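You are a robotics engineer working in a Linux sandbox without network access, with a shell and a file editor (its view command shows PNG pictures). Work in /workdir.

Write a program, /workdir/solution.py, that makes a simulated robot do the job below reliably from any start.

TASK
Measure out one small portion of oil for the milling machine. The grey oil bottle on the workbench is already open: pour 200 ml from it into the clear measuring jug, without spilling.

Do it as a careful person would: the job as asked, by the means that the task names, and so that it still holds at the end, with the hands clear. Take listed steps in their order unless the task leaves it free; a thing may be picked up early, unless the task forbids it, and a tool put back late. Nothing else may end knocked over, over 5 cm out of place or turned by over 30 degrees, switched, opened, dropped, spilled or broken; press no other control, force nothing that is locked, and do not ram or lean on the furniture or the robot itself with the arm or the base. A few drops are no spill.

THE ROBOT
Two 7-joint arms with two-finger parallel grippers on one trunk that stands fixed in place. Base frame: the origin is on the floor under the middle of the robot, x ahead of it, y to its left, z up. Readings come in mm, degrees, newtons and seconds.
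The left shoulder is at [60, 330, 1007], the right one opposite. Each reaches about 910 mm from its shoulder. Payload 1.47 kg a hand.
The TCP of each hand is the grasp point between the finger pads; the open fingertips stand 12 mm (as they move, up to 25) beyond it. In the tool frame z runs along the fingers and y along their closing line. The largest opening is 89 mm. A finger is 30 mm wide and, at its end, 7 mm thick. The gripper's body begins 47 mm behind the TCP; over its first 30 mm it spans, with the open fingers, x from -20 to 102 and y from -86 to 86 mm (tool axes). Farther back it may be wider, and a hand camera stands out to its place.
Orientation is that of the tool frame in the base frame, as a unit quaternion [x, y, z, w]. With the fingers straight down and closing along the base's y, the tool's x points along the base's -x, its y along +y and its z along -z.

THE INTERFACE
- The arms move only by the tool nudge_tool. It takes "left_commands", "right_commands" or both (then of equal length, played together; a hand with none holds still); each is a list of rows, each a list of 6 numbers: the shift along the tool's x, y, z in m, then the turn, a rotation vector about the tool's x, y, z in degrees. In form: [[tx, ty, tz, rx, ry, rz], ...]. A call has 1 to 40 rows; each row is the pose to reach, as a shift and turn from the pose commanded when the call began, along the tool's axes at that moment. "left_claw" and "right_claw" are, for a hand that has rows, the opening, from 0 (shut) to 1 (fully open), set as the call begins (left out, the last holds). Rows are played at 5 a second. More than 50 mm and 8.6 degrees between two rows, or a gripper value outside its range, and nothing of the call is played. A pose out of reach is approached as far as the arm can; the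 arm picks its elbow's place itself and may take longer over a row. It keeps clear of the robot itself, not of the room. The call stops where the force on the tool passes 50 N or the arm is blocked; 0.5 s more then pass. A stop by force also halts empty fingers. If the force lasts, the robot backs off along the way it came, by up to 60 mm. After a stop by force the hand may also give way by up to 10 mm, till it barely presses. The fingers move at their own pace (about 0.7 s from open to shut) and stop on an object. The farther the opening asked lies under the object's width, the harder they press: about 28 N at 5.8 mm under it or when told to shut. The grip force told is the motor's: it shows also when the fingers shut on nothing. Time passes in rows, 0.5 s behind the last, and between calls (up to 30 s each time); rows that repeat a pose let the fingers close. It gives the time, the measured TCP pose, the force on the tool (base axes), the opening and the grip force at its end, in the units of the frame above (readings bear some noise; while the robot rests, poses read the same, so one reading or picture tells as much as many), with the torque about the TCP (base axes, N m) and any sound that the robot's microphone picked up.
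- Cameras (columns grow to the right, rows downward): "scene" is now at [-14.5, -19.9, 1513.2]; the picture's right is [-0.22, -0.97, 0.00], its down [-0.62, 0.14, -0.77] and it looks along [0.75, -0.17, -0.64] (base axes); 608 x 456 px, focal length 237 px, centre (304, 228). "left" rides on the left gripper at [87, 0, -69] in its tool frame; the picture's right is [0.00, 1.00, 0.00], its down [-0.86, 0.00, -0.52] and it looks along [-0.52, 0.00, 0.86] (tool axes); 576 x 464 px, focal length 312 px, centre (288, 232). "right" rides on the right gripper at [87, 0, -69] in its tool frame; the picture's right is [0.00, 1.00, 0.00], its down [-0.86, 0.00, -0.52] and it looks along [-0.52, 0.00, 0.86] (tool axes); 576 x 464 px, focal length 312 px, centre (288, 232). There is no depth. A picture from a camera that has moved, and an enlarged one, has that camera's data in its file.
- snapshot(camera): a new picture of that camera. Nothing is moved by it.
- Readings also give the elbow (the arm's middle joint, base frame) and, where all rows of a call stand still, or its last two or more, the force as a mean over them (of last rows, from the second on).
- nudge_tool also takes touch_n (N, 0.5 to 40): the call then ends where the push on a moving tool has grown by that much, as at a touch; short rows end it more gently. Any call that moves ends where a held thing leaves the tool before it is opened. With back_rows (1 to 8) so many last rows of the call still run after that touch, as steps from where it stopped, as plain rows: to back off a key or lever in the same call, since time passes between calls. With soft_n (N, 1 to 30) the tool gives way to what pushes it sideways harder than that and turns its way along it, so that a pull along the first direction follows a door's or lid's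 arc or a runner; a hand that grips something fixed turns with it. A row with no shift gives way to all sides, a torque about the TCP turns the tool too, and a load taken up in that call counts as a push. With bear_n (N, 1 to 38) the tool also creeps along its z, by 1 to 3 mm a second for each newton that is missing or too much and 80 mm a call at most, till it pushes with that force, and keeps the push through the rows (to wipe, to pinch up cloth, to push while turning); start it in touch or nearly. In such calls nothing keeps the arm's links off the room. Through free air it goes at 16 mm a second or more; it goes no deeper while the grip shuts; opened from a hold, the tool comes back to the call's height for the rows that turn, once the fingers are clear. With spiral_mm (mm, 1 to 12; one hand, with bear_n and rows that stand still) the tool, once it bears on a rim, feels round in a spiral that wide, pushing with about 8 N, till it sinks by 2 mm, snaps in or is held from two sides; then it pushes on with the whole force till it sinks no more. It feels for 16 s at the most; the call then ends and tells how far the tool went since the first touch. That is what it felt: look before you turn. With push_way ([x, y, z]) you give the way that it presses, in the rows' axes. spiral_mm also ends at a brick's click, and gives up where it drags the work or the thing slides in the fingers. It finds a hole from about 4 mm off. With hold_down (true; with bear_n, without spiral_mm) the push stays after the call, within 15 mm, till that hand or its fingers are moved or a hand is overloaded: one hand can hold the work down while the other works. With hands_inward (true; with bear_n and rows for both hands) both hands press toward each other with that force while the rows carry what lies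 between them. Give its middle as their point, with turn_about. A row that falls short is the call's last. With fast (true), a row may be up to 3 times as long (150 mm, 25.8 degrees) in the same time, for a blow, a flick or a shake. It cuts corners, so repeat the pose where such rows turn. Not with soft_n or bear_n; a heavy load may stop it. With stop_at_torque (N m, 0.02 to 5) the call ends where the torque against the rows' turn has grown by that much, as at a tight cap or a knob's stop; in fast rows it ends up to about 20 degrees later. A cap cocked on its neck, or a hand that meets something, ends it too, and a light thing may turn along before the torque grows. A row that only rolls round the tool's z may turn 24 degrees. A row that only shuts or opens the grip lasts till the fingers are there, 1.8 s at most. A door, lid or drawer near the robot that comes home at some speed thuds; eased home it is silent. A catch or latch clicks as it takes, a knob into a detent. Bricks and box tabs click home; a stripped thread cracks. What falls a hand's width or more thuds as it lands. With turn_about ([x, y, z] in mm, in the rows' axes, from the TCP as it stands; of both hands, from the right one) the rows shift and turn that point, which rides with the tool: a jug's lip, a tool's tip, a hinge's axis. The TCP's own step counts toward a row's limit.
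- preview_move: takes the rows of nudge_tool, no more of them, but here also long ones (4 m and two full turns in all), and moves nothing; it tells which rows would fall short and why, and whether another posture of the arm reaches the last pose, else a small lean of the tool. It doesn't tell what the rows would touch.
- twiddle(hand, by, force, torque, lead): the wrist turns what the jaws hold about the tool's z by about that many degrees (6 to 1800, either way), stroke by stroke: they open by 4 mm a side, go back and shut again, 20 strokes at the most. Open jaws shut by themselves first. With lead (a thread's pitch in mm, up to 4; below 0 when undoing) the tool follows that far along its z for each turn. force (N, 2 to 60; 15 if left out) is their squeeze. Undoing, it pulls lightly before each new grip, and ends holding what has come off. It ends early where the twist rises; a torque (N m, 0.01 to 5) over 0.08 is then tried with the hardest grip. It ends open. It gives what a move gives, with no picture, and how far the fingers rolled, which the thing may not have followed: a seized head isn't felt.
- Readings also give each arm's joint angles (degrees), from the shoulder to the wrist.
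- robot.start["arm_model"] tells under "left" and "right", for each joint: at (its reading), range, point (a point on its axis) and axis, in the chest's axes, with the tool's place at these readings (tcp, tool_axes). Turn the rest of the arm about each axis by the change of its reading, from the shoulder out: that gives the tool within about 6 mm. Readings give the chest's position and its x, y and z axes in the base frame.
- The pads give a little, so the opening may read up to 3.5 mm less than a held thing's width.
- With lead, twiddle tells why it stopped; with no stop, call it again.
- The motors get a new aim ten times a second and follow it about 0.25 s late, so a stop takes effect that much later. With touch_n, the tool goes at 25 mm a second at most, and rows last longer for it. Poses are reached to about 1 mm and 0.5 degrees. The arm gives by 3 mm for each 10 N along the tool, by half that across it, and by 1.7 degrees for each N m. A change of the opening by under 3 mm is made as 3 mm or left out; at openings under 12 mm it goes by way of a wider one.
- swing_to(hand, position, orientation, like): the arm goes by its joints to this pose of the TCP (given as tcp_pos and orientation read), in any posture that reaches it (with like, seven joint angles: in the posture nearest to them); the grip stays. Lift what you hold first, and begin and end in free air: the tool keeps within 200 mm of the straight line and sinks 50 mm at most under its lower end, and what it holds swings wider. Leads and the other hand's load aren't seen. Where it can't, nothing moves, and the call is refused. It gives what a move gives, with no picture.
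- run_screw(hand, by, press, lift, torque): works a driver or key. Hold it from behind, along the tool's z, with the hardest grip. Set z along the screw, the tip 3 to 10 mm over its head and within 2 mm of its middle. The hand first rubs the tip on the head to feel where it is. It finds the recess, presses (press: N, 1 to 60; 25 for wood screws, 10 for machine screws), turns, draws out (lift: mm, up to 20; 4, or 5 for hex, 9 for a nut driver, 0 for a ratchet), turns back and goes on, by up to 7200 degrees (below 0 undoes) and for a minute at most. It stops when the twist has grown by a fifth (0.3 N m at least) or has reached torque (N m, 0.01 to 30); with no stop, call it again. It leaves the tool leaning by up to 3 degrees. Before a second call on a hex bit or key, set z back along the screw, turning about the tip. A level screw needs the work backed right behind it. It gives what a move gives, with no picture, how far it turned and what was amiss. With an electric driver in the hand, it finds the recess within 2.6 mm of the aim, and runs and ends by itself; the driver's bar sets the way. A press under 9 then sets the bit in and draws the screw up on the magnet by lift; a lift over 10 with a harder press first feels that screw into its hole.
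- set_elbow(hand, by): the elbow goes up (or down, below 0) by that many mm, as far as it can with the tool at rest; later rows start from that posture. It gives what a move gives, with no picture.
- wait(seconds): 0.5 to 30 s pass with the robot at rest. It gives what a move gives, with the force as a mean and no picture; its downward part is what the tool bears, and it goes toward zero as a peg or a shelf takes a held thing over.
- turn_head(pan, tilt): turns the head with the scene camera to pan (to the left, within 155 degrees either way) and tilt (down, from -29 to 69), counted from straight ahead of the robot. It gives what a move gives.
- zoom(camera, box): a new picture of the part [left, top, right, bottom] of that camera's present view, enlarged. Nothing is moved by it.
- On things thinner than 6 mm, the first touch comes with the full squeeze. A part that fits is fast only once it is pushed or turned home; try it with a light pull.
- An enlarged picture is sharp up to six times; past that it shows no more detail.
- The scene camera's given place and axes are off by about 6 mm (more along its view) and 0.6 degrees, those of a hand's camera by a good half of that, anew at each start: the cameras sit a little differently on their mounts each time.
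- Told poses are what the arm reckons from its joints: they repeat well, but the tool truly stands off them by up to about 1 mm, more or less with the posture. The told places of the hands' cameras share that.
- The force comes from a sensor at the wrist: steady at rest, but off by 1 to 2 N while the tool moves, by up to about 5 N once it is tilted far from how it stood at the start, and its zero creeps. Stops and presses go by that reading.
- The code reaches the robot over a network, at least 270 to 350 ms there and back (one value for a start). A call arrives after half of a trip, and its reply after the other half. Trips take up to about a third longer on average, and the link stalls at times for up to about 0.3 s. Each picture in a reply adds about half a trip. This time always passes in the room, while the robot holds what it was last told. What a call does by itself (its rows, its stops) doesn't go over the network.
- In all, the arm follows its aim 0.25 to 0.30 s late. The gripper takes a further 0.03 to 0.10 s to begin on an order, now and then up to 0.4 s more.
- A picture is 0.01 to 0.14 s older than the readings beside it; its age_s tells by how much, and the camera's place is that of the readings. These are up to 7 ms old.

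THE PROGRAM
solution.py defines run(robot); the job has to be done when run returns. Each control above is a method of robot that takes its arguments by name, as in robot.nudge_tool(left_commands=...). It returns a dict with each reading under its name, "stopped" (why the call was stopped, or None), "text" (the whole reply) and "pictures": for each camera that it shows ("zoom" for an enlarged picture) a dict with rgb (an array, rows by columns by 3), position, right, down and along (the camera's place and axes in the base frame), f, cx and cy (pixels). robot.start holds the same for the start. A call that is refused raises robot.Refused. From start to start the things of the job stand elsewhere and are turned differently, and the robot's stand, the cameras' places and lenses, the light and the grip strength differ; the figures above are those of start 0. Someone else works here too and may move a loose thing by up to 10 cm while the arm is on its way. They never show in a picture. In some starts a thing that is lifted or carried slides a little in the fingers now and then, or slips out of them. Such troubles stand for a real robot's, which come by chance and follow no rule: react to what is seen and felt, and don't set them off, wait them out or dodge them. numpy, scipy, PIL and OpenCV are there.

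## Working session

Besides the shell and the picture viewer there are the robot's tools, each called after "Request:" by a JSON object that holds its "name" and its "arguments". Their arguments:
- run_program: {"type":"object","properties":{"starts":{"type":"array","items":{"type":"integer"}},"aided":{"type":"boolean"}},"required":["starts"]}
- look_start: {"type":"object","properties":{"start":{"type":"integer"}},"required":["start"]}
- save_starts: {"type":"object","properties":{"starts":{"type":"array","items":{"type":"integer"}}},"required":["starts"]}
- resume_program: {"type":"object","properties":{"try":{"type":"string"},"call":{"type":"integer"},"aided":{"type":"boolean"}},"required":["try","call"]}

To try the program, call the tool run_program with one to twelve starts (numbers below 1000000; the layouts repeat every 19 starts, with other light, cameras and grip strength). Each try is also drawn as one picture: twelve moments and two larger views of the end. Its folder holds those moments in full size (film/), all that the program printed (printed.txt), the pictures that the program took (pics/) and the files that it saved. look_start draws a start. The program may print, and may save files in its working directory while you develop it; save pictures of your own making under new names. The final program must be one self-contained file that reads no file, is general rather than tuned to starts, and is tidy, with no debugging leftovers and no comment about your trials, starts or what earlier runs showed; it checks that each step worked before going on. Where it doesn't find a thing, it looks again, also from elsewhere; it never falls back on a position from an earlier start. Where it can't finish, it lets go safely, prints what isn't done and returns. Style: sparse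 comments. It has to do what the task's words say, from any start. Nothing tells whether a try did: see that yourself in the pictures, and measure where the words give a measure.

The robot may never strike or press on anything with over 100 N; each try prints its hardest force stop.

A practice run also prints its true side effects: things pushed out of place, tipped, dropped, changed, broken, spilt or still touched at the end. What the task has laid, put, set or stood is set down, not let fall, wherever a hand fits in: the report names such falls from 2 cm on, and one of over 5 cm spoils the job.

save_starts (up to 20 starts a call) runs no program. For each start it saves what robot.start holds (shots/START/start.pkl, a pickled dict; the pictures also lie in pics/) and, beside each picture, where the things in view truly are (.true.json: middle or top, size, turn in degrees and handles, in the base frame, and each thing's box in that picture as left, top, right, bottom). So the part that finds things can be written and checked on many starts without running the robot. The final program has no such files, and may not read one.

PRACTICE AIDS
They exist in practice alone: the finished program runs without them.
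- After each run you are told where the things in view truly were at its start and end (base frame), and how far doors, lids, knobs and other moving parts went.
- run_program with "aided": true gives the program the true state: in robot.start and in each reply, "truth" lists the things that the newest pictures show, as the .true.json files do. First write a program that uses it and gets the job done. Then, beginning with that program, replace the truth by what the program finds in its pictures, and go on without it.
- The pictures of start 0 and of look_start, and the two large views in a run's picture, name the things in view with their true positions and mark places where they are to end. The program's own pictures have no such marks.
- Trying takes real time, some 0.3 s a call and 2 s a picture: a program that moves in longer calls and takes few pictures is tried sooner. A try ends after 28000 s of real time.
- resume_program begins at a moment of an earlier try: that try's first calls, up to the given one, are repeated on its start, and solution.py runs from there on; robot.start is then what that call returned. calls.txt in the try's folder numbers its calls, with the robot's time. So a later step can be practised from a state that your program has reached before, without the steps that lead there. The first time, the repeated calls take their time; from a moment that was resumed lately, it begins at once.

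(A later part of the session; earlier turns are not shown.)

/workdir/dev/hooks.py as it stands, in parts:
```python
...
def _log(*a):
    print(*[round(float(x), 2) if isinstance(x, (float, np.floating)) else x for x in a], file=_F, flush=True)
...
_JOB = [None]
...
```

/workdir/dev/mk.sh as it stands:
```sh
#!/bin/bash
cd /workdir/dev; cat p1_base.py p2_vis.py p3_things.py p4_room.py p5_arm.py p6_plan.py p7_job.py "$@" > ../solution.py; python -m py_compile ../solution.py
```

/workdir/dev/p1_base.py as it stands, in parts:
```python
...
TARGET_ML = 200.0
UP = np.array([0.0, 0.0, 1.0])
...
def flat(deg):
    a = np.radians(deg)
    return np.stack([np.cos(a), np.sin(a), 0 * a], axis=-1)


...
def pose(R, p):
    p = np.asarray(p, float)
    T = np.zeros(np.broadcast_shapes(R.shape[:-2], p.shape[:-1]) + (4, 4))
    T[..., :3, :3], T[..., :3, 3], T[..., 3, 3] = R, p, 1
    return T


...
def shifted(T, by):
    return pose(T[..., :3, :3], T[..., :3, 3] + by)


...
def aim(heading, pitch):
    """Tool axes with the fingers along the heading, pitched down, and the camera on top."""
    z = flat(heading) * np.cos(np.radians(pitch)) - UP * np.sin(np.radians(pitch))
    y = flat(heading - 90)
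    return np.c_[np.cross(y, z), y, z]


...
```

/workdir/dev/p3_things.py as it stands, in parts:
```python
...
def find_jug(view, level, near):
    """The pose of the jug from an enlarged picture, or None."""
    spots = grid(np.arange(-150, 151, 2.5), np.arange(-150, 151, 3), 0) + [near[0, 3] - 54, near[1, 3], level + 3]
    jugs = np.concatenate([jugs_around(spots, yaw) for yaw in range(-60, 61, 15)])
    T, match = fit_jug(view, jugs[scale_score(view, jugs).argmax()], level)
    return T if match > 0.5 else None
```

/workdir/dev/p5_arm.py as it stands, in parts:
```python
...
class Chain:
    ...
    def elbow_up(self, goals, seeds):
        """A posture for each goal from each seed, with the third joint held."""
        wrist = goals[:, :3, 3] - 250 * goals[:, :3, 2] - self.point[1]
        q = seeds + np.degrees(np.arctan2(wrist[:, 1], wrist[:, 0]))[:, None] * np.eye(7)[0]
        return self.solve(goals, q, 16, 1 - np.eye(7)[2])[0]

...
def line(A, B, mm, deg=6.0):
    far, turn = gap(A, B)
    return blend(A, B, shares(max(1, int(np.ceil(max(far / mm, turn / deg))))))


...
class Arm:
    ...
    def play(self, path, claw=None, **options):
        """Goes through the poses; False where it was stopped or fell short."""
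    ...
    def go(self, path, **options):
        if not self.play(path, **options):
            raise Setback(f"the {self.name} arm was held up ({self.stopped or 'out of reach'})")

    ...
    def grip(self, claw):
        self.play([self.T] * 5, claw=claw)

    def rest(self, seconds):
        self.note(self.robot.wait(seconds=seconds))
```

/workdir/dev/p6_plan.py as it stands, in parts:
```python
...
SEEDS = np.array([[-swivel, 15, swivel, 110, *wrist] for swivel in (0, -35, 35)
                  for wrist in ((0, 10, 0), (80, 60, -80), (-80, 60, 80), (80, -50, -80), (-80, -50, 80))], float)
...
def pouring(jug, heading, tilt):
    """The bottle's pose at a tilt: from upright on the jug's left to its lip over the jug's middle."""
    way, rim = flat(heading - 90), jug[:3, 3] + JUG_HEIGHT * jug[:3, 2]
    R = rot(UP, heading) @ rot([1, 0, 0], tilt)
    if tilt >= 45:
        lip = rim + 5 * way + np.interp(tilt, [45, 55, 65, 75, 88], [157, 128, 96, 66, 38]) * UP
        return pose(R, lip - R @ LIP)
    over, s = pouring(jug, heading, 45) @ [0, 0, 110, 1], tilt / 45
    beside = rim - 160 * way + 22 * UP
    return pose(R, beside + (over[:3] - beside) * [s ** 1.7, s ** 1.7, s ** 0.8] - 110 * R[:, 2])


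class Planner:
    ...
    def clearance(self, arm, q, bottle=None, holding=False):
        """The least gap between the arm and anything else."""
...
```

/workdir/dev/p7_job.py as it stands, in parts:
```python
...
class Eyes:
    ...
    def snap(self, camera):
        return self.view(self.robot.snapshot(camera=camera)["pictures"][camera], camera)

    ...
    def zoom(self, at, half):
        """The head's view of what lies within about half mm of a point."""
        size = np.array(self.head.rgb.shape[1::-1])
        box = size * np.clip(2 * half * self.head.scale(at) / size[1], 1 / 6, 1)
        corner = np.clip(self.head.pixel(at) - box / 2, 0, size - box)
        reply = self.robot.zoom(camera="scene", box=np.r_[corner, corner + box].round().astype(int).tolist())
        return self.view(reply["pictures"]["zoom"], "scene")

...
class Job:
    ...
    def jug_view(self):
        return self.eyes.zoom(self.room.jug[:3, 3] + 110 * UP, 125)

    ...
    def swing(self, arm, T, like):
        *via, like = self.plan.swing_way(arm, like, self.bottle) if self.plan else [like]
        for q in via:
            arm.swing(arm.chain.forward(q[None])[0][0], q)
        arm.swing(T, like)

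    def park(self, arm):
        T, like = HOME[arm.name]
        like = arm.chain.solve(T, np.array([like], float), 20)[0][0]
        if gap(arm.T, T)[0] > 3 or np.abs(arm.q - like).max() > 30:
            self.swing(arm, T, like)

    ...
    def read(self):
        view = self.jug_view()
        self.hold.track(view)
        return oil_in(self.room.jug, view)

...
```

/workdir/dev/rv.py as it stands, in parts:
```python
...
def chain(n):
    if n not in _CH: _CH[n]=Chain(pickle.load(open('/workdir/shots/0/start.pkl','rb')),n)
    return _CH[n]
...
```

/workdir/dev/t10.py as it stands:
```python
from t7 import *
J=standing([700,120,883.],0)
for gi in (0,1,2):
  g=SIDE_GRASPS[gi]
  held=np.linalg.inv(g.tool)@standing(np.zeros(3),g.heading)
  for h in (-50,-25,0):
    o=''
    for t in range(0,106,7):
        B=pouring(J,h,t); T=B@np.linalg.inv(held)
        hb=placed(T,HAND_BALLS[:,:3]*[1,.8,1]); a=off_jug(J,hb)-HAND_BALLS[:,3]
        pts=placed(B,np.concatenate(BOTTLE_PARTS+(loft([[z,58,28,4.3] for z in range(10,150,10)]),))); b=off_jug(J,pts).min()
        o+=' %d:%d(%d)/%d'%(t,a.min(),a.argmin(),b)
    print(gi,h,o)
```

View /tmp/m.png

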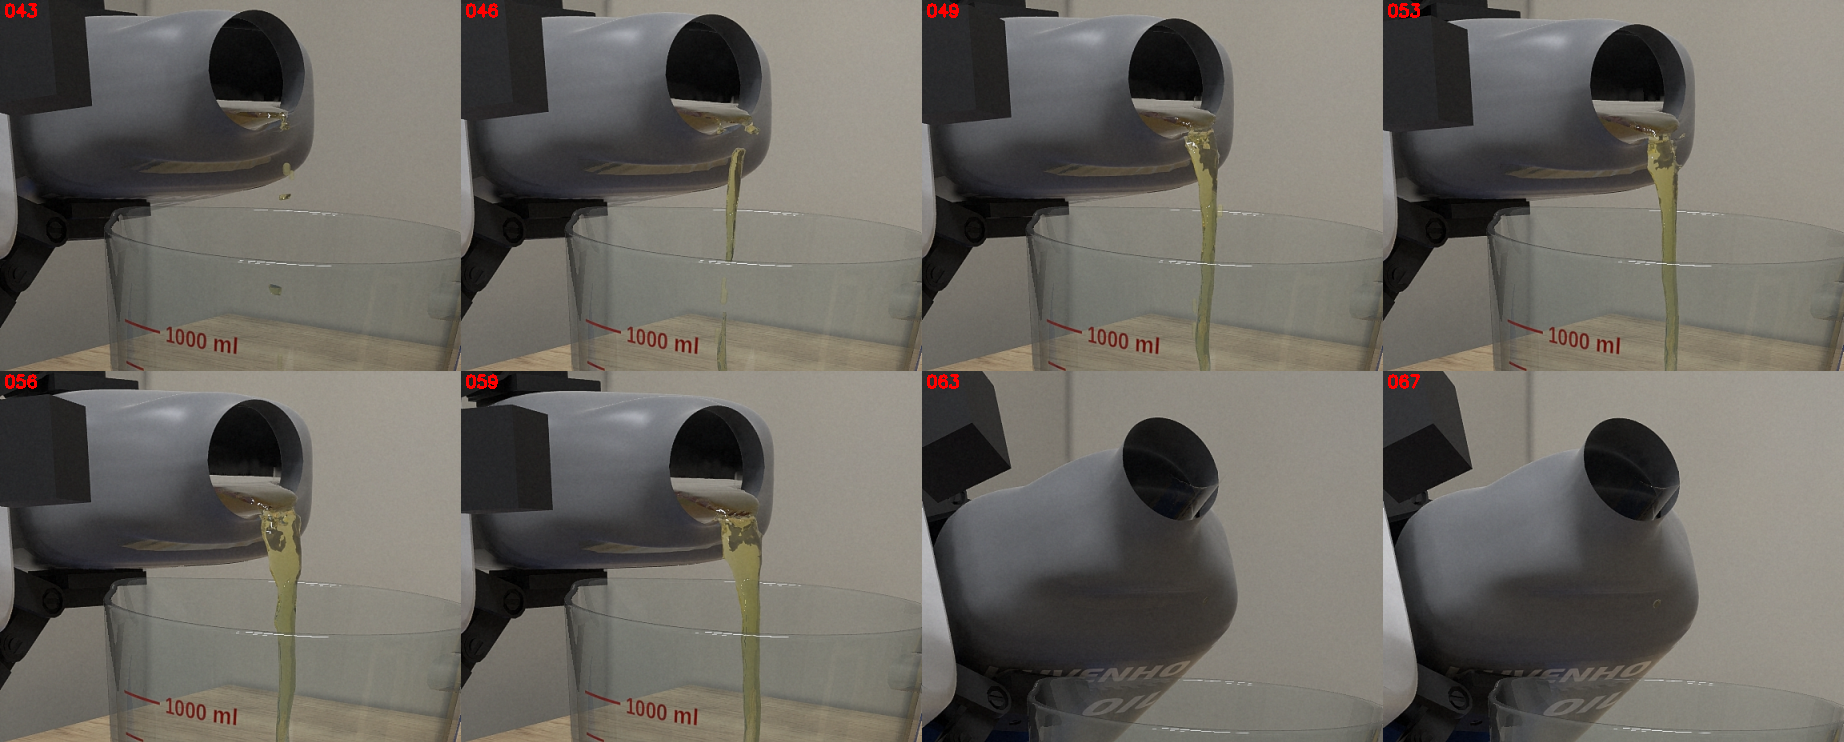

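```bash
cd /workdir/dev; sed -i 's/lip = rim + 5 \* way/lip = rim - 12 * way/' p6_plan.py; python t10.py | head -3; cat > exp1.py <<'E'
class _End(Exception): pass
_LAY = {1: (561, -144), 7: (613, -6), 9: (539, -13), 12: (541, -59), 10: (559, 133), 15: (657, 17)}
def _which(job):
    return min(_LAY, key=lambda k: np.linalg.norm(job.bottle[:2, 3] - _LAY[k]))
def _shift_jug(job):
    arm, J = job.arms["left"], job.room.jug
    R = aim(-50, 45)
    T = pose(R, J[:3, 3] + 139 * J[:3, 2] + 56 * flat(220) - 6 * flat(-50))
    above = shifted(T, 70 * UP)
    qs = arm.chain.elbow_up(np.array([above]), SEEDS[:1])
    _log("jug pose", qs[0], job.plan.clearance(arm, qs, job.bottle))
    job.swing(arm, above, qs[0])
    arm.grip(0.4)
    job.eyes.snap("left")
    arm.go(line(arm.T, T, 10))
    job.eyes.snap("left"); job.jug_view()
    arm.rest(1); f0 = arm.force
    arm.grip(0)
    arm.go(line(arm.T, shifted(T, 12 * UP), 4))
    arm.rest(1); _log("jug weight", arm.force - f0, arm.width); job.jug_view()
    arm.go(line(arm.T, shifted(T, [0, -32, 12]), 8))
    arm.play(line(arm.T, shifted(T, [0, -32, -8]), 0.8), touch_n=2.5)
    job.jug_view()
    arm.grip(0.4)
    arm.go(line(arm.T, shifted(arm.T, 70 * UP), 15))
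    arm.grip(1)
    job.room.jug = shifted(J, [0, -32, 0])
    job.park(arm)
    job.room.jug = find_jug(job.jug_view(), job.room.level, job.room.jug)
_sv = Job.survey
def _survey(self, attempt):
    global TARGET_ML
    _sv(self, attempt)
    if attempt == 0:
        self.which = _which(self)
        if self.which in (9, 12, 15): _shift_jug(self)
        if self.which == 7: TARGET_ML = 50.0
Job.survey = _survey
_ds = Job.dose
def _dose(self, c):
    _ds(self, c - 60)
    if self.which in (1, 7):
        if self.which == 7: self.hold.arm.rest(25)
        _log("end", self.read()); raise _End
Job.dose = _dose
_run2 = run
def run(robot):
    try: _run2(robot)
    except _End: pass
    j = _JOB[0]; j.eyes.zoom(j.room.jug[:3, 3] + [0, 130, 0], 150); j.eyes.snap("left")
E
./mk.sh hooks.py exp1.py; for s in 3 6 7 8 9 10 11 12 13 14 15 16; do echo $s $(grep "taken left side" ../runs/010_start$s/log.txt | awk '{print $6}') $(grep "^dose" ../runs/010_start$s/log.txt | awk '{printf "%s:%d ",$3,$5}'); done
```

```text
0 -50  0:42(7)/71 7:44(7)/73 14:43(7)/72 21:41(7)/70 28:39(7)/67 35:37(7)/65 42:37(7)/63 49:33(7)/64 56:29(7)/62 63:29(7)/55 70:33(7)/45 77:38(7)/35 84:34(6)/28 91:28(6)/26 98:30(6)/33 105:32(6)/36
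0 -25  0:39(9)/66 7:41(9)/67 14:40(9)/67 21:39(9)/65 28:38(9)/63 35:38(9)/61 42:39(9)/60 49:36(9)/61 56:32(9)/60 63:30(7)/53 70:33(7)/44 77:37(7)/34 84:35(6)/27 91:29(6)/26 98:31(6)/33 105:32(6)/36
0 0  0:42(11)/62 7:44(11)/63 14:44(11)/62 21:42(11)/61 28:41(11)/59 35:41(11)/57 42:43(7)/56 49:39(7)/58 56:36(7)/57 63:37(7)/51 70:39(9)/42 77:44(9)/33 84:35(6)/26 91:29(6)/25 98:31(6)/33 105:32(6)/36
3 7.37 77.17:0 78.16:0 79.1:0 79.76:0 80.42:0 81.08:0 81.74:0 82.4:7 83.17:17 83.94:27 84.71:40 85.48:73 86.25:101 86.65:121 86.82:149 86.8:161
6 7.79 75.53:0 76.7:0 77.69:0 78.68:0 79.44:2 80.1:8 80.88:19 81.65:26 82.42:46 83.15:65 83.8:94 84.2:115 84.36:136 84.47:153 84.51:172
7 8.12 73.71:0 75.29:0 76.54:0 77.53:0 78.52:5 79.45:17 80.22:29 80.99:48 81.71:68 82.34:95 82.83:116 83.14:143 83.1:156 83.08:171
8 7.87 6.28 75.09:0 76.42:0 77.41:0 78.4:0 79.26:4 79.92:16 80.69:26 81.46:32 82.23:53 82.97:85 83.59:112 83.8:135 83.78:153 83.82:166 83.96:181
9 6.52 79.75:0 80.41:0 81.07:0 81.73:0 82.39:0 83.05:3 83.71:11 84.48:23 85.25:32 86.02:53 86.76:75 87.38:105 87.78:133 87.75:153
10 6.06 80.81:0 81.47:0 82.13:0 82.79:4 83.45:8 84.22:18 84.99:26 85.77:44 86.51:66 87.12:95 87.44:120 87.48:134 87.59:152 87.68:163 87.79:181
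11 6.38 6.68 4.5 79.37:0 80.03:0 80.7:0 81.36:0 82.02:0 82.68:1 83.34:6 84.11:17 84.88:27 85.65:36 86.42:75 87.19:101 87.45:125 87.53:143 87.53:154 87.61:169 87.73:173 87.93:189
12 7.34 77.27:0 78.26:0 79.17:0 79.83:0 80.49:1 81.15:7 81.92:16 82.69:25 83.46:46 84.2:69 84.78:96 85.1:116 85.28:136 85.33:155 85.3:167 85.39:183
13 7.78 75.59:0 76.73:0 77.72:0 78.71:1 79.47:10 80.24:21 81.01:27 81.78:42 82.54:67 83.14:99 83.31:120 83.29:139 83.32:153 83.41:160 83.58:170 83.78:184
14 6.79 79.12:0 79.78:0 80.44:0 81.1:0 81.76:1 82.42:7 83.19:18 83.96:27 84.73:42 85.5:65 86.14:92 86.67:122 86.63:141 86.49:160 86.51:172
15 6.2 80.49:0 81.15:0 81.81:0 82.47:0 83.13:3 83.79:9 84.56:20 85.33:27 86.1:44 86.86:67 87.47:97 87.72:122 87.65:138 87.63:151 87.71:163 87.89:169 88.09:181
16 7.93 74.76:0 76.21:0 77.2:0 78.19:0 79.12:5 79.89:15 80.66:26 81.43:36 82.2:57 82.9:88 83.34:117 83.42:135 83.5:148 83.62:164 83.79:175
```

```bash
cd /workdir/runs; for s in 3 11; do echo == $s; grep -B7 -A12 "^setback" 010_start$s/log.txt | cut -c1-190; done; for s in 3 6 7 8 9 10 11 12 13 14 15 16; do echo $s $(grep "^ track" 010_start$s/log.txt | sed 's/\[/ /g' | awk '{printf "%d ",$3}'); done
```

```text
== 3
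 fit_bottle 24 [728.1 46.7 879.8 y120.0 t0.0] -> [728.7 46.8 879.8 y121.8 t0.0] 0.87
  #26 nudge_tool left 2 38.0 [687.8 112.2 983.8] [ -5  45   3  89 -82 -58  47] F [0.4 0.8 1.4] M [0.15, 0.11, -0.1] 88.8  
 fit_bottle 27 [728.7 46.8 879.8 y121.8 t0.0] -> [729.1 46.8 879.8 y122.0 t0.0] 0.82
  #29 nudge_tool left 4 40.9 [715.8  67.  969.6] [ -1  52   4  78 -82 -53  51] F [0.4 0.5 1.7] M [0.19, 0.13, -0.1] 88.8  
 fit_bottle 30 [728.7 46.8 879.8 y121.8 t0.0] -> [728.8 46.8 879.8 y122.1 t0.0] 0.85
  #33 nudge_tool left 5 46.1 [715.4  66.7 970.1] [ -1  52   4  79 -82 -53  50] F [-0.8  0.4  1.8] M [0.24, 0.11, -0.07] 57.3  
  #34 nudge_tool left 5 48.5 [716.1  67.9 993.3] [ -1  50   4  77 -84 -53  54] F [1.  0.8 3.3] M [0.18, 0.01, -0.11] 57.3  
setback the bottle didn't come up
  #36 nudge_tool left 4 52.8 [714.5  67.4 993.2] [ -1  49   4  78 -84 -53  54] F [-1.6  1.5  4.8] M [0.11, 0.04, -0.17] 57.3  
 track 37 [21.  0.  0.] 0.76 0.48 [727.1  47.  993.8] ([727.0, 47.0, 992.0], 122.0, 0)
 fit_jug 38 [805.2 278.6 881.8 y4.0 t3.3] 0.3
 fit_jug 39 [861.3 198.4 884.5 y61.5 t2.8] 0.19
  #40 nudge_tool left 32 60.6 [715.7  67.  993.3] [ -1  49   4  77 -84 -52  55] F [ 0.5  1.  -2.7] M [0.24, 0.14, -0.15] 57.3 stopped in row 19 (left hand): the force on the tool changed by 
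  #41 nudge_tool left 5 63.0 [715.7  67.  993.3] [ -1  49   4  77 -84 -52  55] F [0.5 0.6 1.8] M [0.21, 0.15, -0.12] 88.8  
  #42 nudge_tool left 4 64.7 [ 659.8  157.1 1022.2] [ -9  36   1  96 -86 -62  50] F [0.5 0.6 1.5] M [0.18, 0.12, -0.12] 88.8  
  #43 nudge_tool left 5 66.6 [ 659.7  157.7 1152. ] [ -7  30  -2  79 -97 -63  76] F [0.9 0.8 1.4] M [0.14, 0.13, -0.18] 88.8  
 fit_bottle 44 [728.7 46.8 879.8 y121.8 t0.0] -> [729.3 47.5 879.8 y121.0 t0.0] 0.91
  #46 swing_to left 0 70.8 [ 479.5  319.8 1249.4] [ 12 -45  -9 135   1  35  -9] F [0.4 0.5 2.1] M [-0.01, 0.27, -0.05] 88.8  
 fit_jug 63 [799.4 271.7 882.7 y0.4 t1.8] 0.89
survey 3.89 879.76 590.0 650.0 [729.6 47.9 879.8 y122.2 t0.0] [799.4 271.7 882.7 y0.4 t1.8]
== 11
 fit_bottle 143 [629.1 -99.5 879.1 y123.5 t0.0] -> [629.3 -99.4 879.1 y123.7 t0.0] 0.85
  #145 nudge_tool left 2 192.5 [586.5 -34.9 983.2] [  28   13    1  120  132   36 -146] F [ 0.7  0.  -0.1] M [-0.01, 0.0, -0.08] 88.3  
 fit_bottle 146 [629.3 -99.4 879.1 y123.7 t0.0] -> [628.6 -99.4 879.1 y123.8 t0.0] 0.86
  #148 nudge_tool left 4 195.2 [616.1 -80.  969.6] [  30   22    2  109  134   33 -146] F [ 0.7  0.1 -0.3] M [-0.03, -0.01, -0.09] 88.3  
 fit_bottle 149 [629.3 -99.4 879.1 y123.7 t0.0] -> [632.1 -100.5 879.1 y123.1 t0.0] 0.74
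  #152 nudge_tool left 5 200.1 [615.6 -79.7 969.5] [  30   22    2  109  134   33 -147] F [ 0.1 -0.1 -0.4] M [-0.02, -0.07, -0.07] 57.4  
  #153 nudge_tool left 5 202.5 [616.2 -79.6 994. ] [  30   20    2  108  132   31 -143] F [-0.1  1.   2.2] M [-0.08, -0.18, -0.07] 57.4  
setback the bottle didn't come up
  #155 nudge_tool left 2 206.2 [616.2 -79.6 994. ] [  30   20    2  108  132   31 -143] F [0.  1.  2.2] M [-0.07, -0.18, -0.08] 57.4  
 track 156 [0. 0. 0.] 0.53 0.32 [ 629.5  -99.4 1015.7] ([630.0, -97.0, 992.0], 126.0, 0)
 fit_jug 157 [745.7 167.3 882.9 y-1.6 t1.0] 0.36
 fit_jug 158 [831.3 194.7 880.0 y-1.8 t3.3] 0.36
  #159 nudge_tool left 32 210.3 [616.4 -79.6 994.1] [  30   20    2  108  132   31 -143] F [ 1.   0.2 -0.7] M [-0.14, -0.21, -0.09] 57.4 stopped in row 4 (left hand): the force on the tool c
   TRUTH way oil bottle ([630.0, -97.0, 991.0], 126.0, 0)
  #160 nudge_tool left 5 212.6 [616.2 -79.6 994. ] [  30   20    2  108  132   31 -143] F [ 0.5  0.1 -0.4] M [-0.03, -0.02, -0.06] 88.7  
  #161 nudge_tool left 4 214.2 [ 556.     9.5 1021.9] [  26    0    0  129  125   36 -139] F [ 0.   0.5 -0.8] M [-0.09, -0.06, -0.04] 88.7  
  #162 nudge_tool left 5 216.1 [ 556.6    8.9 1152.6] [  27   -9    2  122  102   27 -111] F [ 0.6  0.1 -0.6] M [-0.06, -0.03, -0.08] 88.7  
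 fit_bottle 163 [629.3 -99.4 879.1 y123.7 t0.0] -> [628.7 -97.1 879.1 y125.5 t0.0] 0.85
  #165 swing_to left 0 220.3 [ 479.8  320.  1249.9] [ 12 -45  -9 134   1  36  -9] F [ 0.8  0.2 -0.5] M [-0.02, 0.01, -0.03] 88.7  
 fit_jug 182 [746.7 171.7 883.5 y1.2 t1.3] 0.89
3 21 0 0 0 0 21 24 24 24 22 21 22 22 22 22 22 22 22 24 25 25 24 21 21 21 21 21 21 21
6 -1 -1 -3 0 -1 -1 -1 0 0 0 1 1 1 1 1 1 1 1 1 1 1 1 1 1 1 -1 0 0 0 -1 -1 0
7 -4 -4 -4 3 4 3 4 4 4 4 4 4 4 6 6 6 6 6 7 4 3 3 3 3 3 3 1
8 -1 3 0 -1 3 4 9 9 9 7 9 9 9 9 9 9 9 9 9 9 9 9 9 7 10 13 12 12 -1 -3
9 -3 -4 -4 -4 -4 -1 -1 -1 -1 -3 -3 -1 -1 -3 -3 -1 -1 -1 -1 -1 -3 -4 -4 -4 -4
10 -1 0 0 0 -1 -3 -4 -3 -3 -3 -3 -3 -3 -3 -3 -3 -3 -3 -3 -4 -4 -3 1 -1 -3 -1
11 -1 -1 -1 -1 -1 3 4 6 6 6 6 6 6 6 6 6 6 6 7 7 7 7 7 7 7 7 6 4 4 4 9 0 -1 -3
12 -1 -1 -1 3 4 4 4 4 4 4 4 4 4 4 4 4 4 4 4 4 4 4 3 1 3 1 1
13 -1 -1 -1 -1 0 0 0 -1 -3 -4 -4 -4 -4 -4 -4 -4 -4 -4 -4 -4 -4 -4 -4 -4 -4 -4 -4 0 0 0 -1 -1 0 0 -1
14 12 15 15 -3 -4 1 7 3 3 3 3 3 3 3 3 3 3 3 3 3 3 3 3 3 3 4 4 1 3 -4 -4 -3
15 0 0 0 0 -1 -3 -3 -3 -3 -3 -3 -3 -3 -3 -3 -3 -3 -3 -3 -3 -3 -3 -4 -4 0 0 0 1
16 0 -1 -3 -3 -3 4 10 10 12 12 12 12 12 13 12 12 12 13 13 12 12 12 12 13 10 9 9 9 9 -1 -1 -1
```

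Request:
{"name": "run_program", "arguments": {"starts": [1,7,9,10,12,15], "aided": true}}

```text
start 1: the program ran to its end; ended at 104 s after 83 calls; force stops 0; side effects: way oil tipped; spilled 7 ml, which were soaked up; picture: runs/011_start1/film.png
truly, at the start (base frame, mm): way oil bottle middle [561.0, -144.0, 991.0], turned -43.0 degrees; measuring jug middle [698.0, 104.0, 954.0], turned -91.0 degrees
truly, at the end (base frame, mm): way oil bottle middle [751.0, 210.0, 1098.0], turned -29.0 degrees; measuring jug middle [698.0, 105.0, 953.0], turned -90.0 degrees; microfibre cloth middle [700.0, 319.0, 883.0], its own corners [[536.0, 488.0, 884.0], [534.0, 164.0, 883.0], [854.0, 155.0, 883.0], [859.0, 479.0, 883.0]], 100% lying open; lid middle [850.0, 0.0, 891.0], turned -90.0 degrees; funnel middle [1030.0, 130.0, 942.0], turned -90.0 degrees; spray button middle [800.0, -130.0, 1051.0], slid to -0.0 (shut 0.0, open 4.0); deburring stone middle [610.0, -490.0, 892.0], turned 0.0 degrees; left workbench drawer middle [717.0, 29.0, 757.0], slid to 0.0 (shut 0.0, open 465.0); oil spray can middle [800.0, -130.0, 964.0], turned -90.0 degrees; job card middle [600.0, -300.0, 881.0], turned -90.0 degrees; ear defenders middle [1050.0, -70.0, 921.0], turned -90.0 degrees
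truly, parts that move: spray button slides from 0 (shut) to 4 (open) mm: -0 at the start, -0 to -0 on the way, -0 at the end; left workbench drawer slides from 0 (shut) to 465 (open) mm: 0 at the start, 0 to 0 on the way, 0 at the end

start 7: the program ran to its end; ended at 119 s after 69 calls; force stops 0; side effects: way oil tipped; picture: runs/011_start7/film.png
truly, at the start (base frame, mm): way oil bottle middle [613.0, -6.0, 991.0], turned -4.0 degrees; measuring jug middle [648.0, 204.0, 954.0], turned -91.0 degrees
truly, at the end (base frame, mm): way oil bottle middle [706.0, 308.0, 1102.0], turned -30.0 degrees; measuring jug middle [648.0, 205.0, 954.0], turned -90.0 degrees; microfibre cloth middle [650.0, 419.0, 883.0], its own corners [[486.0, 588.0, 884.0], [484.0, 265.0, 883.0], [803.0, 255.0, 883.0], [809.0, 579.0, 883.0]], 100% lying open; lid middle [800.0, 100.0, 891.0], turned -90.0 degrees; funnel middle [980.0, 230.0, 942.0], turned -90.0 degrees; deburring stone middle [560.0, -390.0, 892.0], turned 0.0 degrees; spray button middle [750.0, -30.0, 1051.0], slid to -0.0 (shut 0.0, open 4.0); left workbench drawer middle [667.0, 129.0, 757.0], slid to 0.0 (shut 0.0, open 465.0); oil spray can middle [750.0, -30.0, 964.0], turned -90.0 degrees; job card middle [550.0, -200.0, 881.0], turned -90.0 degrees; parts scale middle [620.0, -600.0, 889.0], turned -90.0 degrees; ear defenders middle [1000.0, 30.0, 921.0], turned -90.0 degrees
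truly, parts that move: spray button slides from 0 (shut) to 4 (open) mm: -0 at the start, -0 to -0 on the way, -0 at the end; left workbench drawer slides from 0 (shut) to 465 (open) mm: 0 at the start, 0 to 0 on the way, 0 at the end; spray bottle trigger turns from 0 (shut) to 20 (open) degrees: -0 at the start, -0 to -0 on the way, -0 at the end

start 9: the program ran to its end; ended at 178 s after 122 calls; force stops 0; side effects: spilled 7 ml, which were soaked up; picture: runs/011_start9/film.png
truly, at the start (base frame, mm): way oil bottle middle [539.0, -13.0, 991.0], turned 115.0 degrees; measuring jug middle [698.0, 204.0, 954.0], turned -91.0 degrees
truly, at the end (base frame, mm): way oil bottle middle [541.0, -15.0, 991.0], turned 118.0 degrees; measuring jug middle [693.0, 171.0, 953.0], turned -88.0 degrees; deburring stone middle [610.0, -390.0, 892.0], turned 0.0 degrees; microfibre cloth middle [694.0, 388.0, 883.0], its own corners [[531.0, 558.0, 884.0], [527.0, 234.0, 883.0], [845.0, 226.0, 884.0], [852.0, 549.0, 883.0]], 100% lying open; job card middle [600.0, -200.0, 881.0], turned -90.0 degrees; parts scale tare button middle [584.0, -655.0, 899.0], slid to -0.0 (shut 0.0, open 2.0)
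truly, parts that move: parts scale tare button slides from 0 (shut) to 2 (open) mm: -0 at the start, -0 to -0 on the way, -0 at the end; spray button slides from 0 (shut) to 4 (open) mm: -0 at the start, -0 to -0 on the way, -0 at the end; left workbench drawer slides from 0 (shut) to 465 (open) mm: 0 at the start, 0 to 0 on the way, 0 at the end
Done: about 182 ml of oil are in the jug.

start 10: the program ran to its end; ended at 142 s after 102 calls; force stops 0; side effects: spilled 7 ml, which were soaked up; picture: runs/011_start10/film.png
truly, at the start (base frame, mm): way oil bottle middle [559.0, 133.0, 991.0], turned 117.0 degrees; measuring jug middle [698.0, 204.0, 954.0], turned -91.0 degrees; spray button middle [800.0, -30.0, 1051.0], slid to -0.0 (shut 0.0, open 4.0); job card middle [600.0, -200.0, 881.0], turned -90.0 degrees; oil spray can middle [800.0, -30.0, 964.0], turned -90.0 degrees
truly, at the end (base frame, mm): way oil bottle middle [561.0, 132.0, 991.0], turned 116.0 degrees; measuring jug middle [698.0, 205.0, 953.0], turned -90.0 degrees; deburring stone middle [610.0, -390.0, 892.0], turned 0.0 degrees; job card middle [600.0, -200.0, 881.0], turned -90.0 degrees; microfibre cloth middle [700.0, 419.0, 883.0], its own corners [[536.0, 588.0, 884.0], [534.0, 264.0, 883.0], [854.0, 255.0, 883.0], [859.0, 579.0, 883.0]], 100% lying open; parts scale tare button middle [584.0, -655.0, 899.0], slid to -0.0 (shut 0.0, open 2.0)
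truly, parts that move: spray button slides from 0 (shut) to 4 (open) mm: -0 at the start, -0 to -0 on the way, -0 at the end; parts scale tare button slides from 0 (shut) to 2 (open) mm: -0 at the start, -0 to -0 on the way, -0 at the end; left workbench drawer slides from 0 (shut) to 465 (open) mm: 0 at the start, 0 to 0 on the way, 0 at the end
Done: about 184 ml of oil are in the jug.

start 12: the program ran to its end; ended at 173 s after 124 calls; force stops 0; side effects: spilled 7 ml, which were soaked up; picture: runs/011_start12/film.png
truly, at the start (base frame, mm): way oil bottle middle [541.0, -59.0, 991.0], turned -70.0 degrees; measuring jug middle [698.0, 104.0, 954.0], turned -91.0 degrees
truly, at the end (base frame, mm): way oil bottle middle [546.0, -63.0, 991.0], turned -71.0 degrees; measuring jug middle [689.0, 71.0, 953.0], turned -87.0 degrees; deburring stone middle [610.0, -490.0, 892.0], turned 0.0 degrees; job card middle [600.0, -300.0, 881.0], turned -90.0 degrees; microfibre cloth middle [692.0, 286.0, 883.0], its own corners [[530.0, 456.0, 884.0], [523.0, 133.0, 883.0], [839.0, 122.0, 884.0], [851.0, 445.0, 883.0]], 100% lying open
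truly, parts that move: spray button slides from 0 (shut) to 4 (open) mm: -0 at the start, -0 to -0 on the way, -0 at the end; left workbench drawer slides from 0 (shut) to 465 (open) mm: 0 at the start, 0 to 0 on the way, 0 at the end
Done: about 185 ml of oil are in the jug.

start 15: the program ran to its end; ended at 174 s after 132 calls; force stops 0; side effects: spilled 7 ml, which were soaked up; picture: runs/011_start15/film.png
truly, at the start (base frame, mm): way oil bottle middle [657.0, 17.0, 991.0], turned -53.0 degrees; measuring jug middle [798.0, 104.0, 954.0], turned -91.0 degrees
truly, at the end (base frame, mm): way oil bottle middle [658.0, 17.0, 991.0], turned -54.0 degrees; measuring jug middle [787.0, 68.0, 953.0], turned -89.0 degrees; deburring stone middle [710.0, -490.0, 892.0], turned 0.0 degrees; job card middle [700.0, -300.0, 881.0], turned -90.0 degrees
truly, parts that move: spray button slides from 0 (shut) to 4 (open) mm: -0 at the start, -0 to -0 on the way, -0 at the end; left workbench drawer slides from 0 (shut) to 465 (open) mm: 0 at the start, 0 to 0 on the way, 0 at the end
Done: about 210 ml of oil are in the jug.
```

```bash
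cd /workdir; ls; ls dev; ls runs | tail -30; wc -l dev/p*.py; cat dev/mk.sh
```

```text
__pycache__
dev
pics
runs
shots
solution.py
start0
tools_list.py
b1.py
base.py
c1.py
cal.pkl
data.py
dry.py
exp1.py
fitb.py
hooks.py
j1.py
j2.py
j3.py
k2.py
kin0.py
lib.py
m1.py
m2.py
m3.py
m4.py
m5.py
mk.sh
p1_base.py
p2_vis.py
p3_things.py
p4_room.py
p5_arm.py
p6_plan.py
p7_job.py
rooms.pkl
rv.py
st1.py
t1.py
t10.py
t11.py
t12.py
t2.py
t3.py
t4.py
t5.py
t6.py
t7.py
t8.py
t9.py
u.py
vis.py
x1.py
x2.py
x3.py
x4.py
x5.py
xh.py
008_start3
008_start4
008_start6
008_start7
008_start8
008_start9
009_start0
009_start1
009_start2
009_start4
009_start5
009_start8
010_start10
010_start11
010_start12
010_start13
010_start14
010_start15
010_start16
010_start3
010_start6
010_start7
010_start8
010_start9
011_start1
011_start10
011_start12
011_start15
011_start7
011_start9
   89 dev/p1_base.py
  159 dev/p2_vis.py
  207 dev/p3_things.py
   79 dev/p4_room.py
  157 dev/p5_arm.py
  188 dev/p6_plan.py
  361 dev/p7_job.py
 1240 total
#!/bin/bash
cd /workdir/dev; cat p1_base.py p2_vis.py p3_things.py p4_room.py p5_arm.py p6_plan.py p7_job.py "$@" > ../solution.py; python -m py_compile ../solution.py
```

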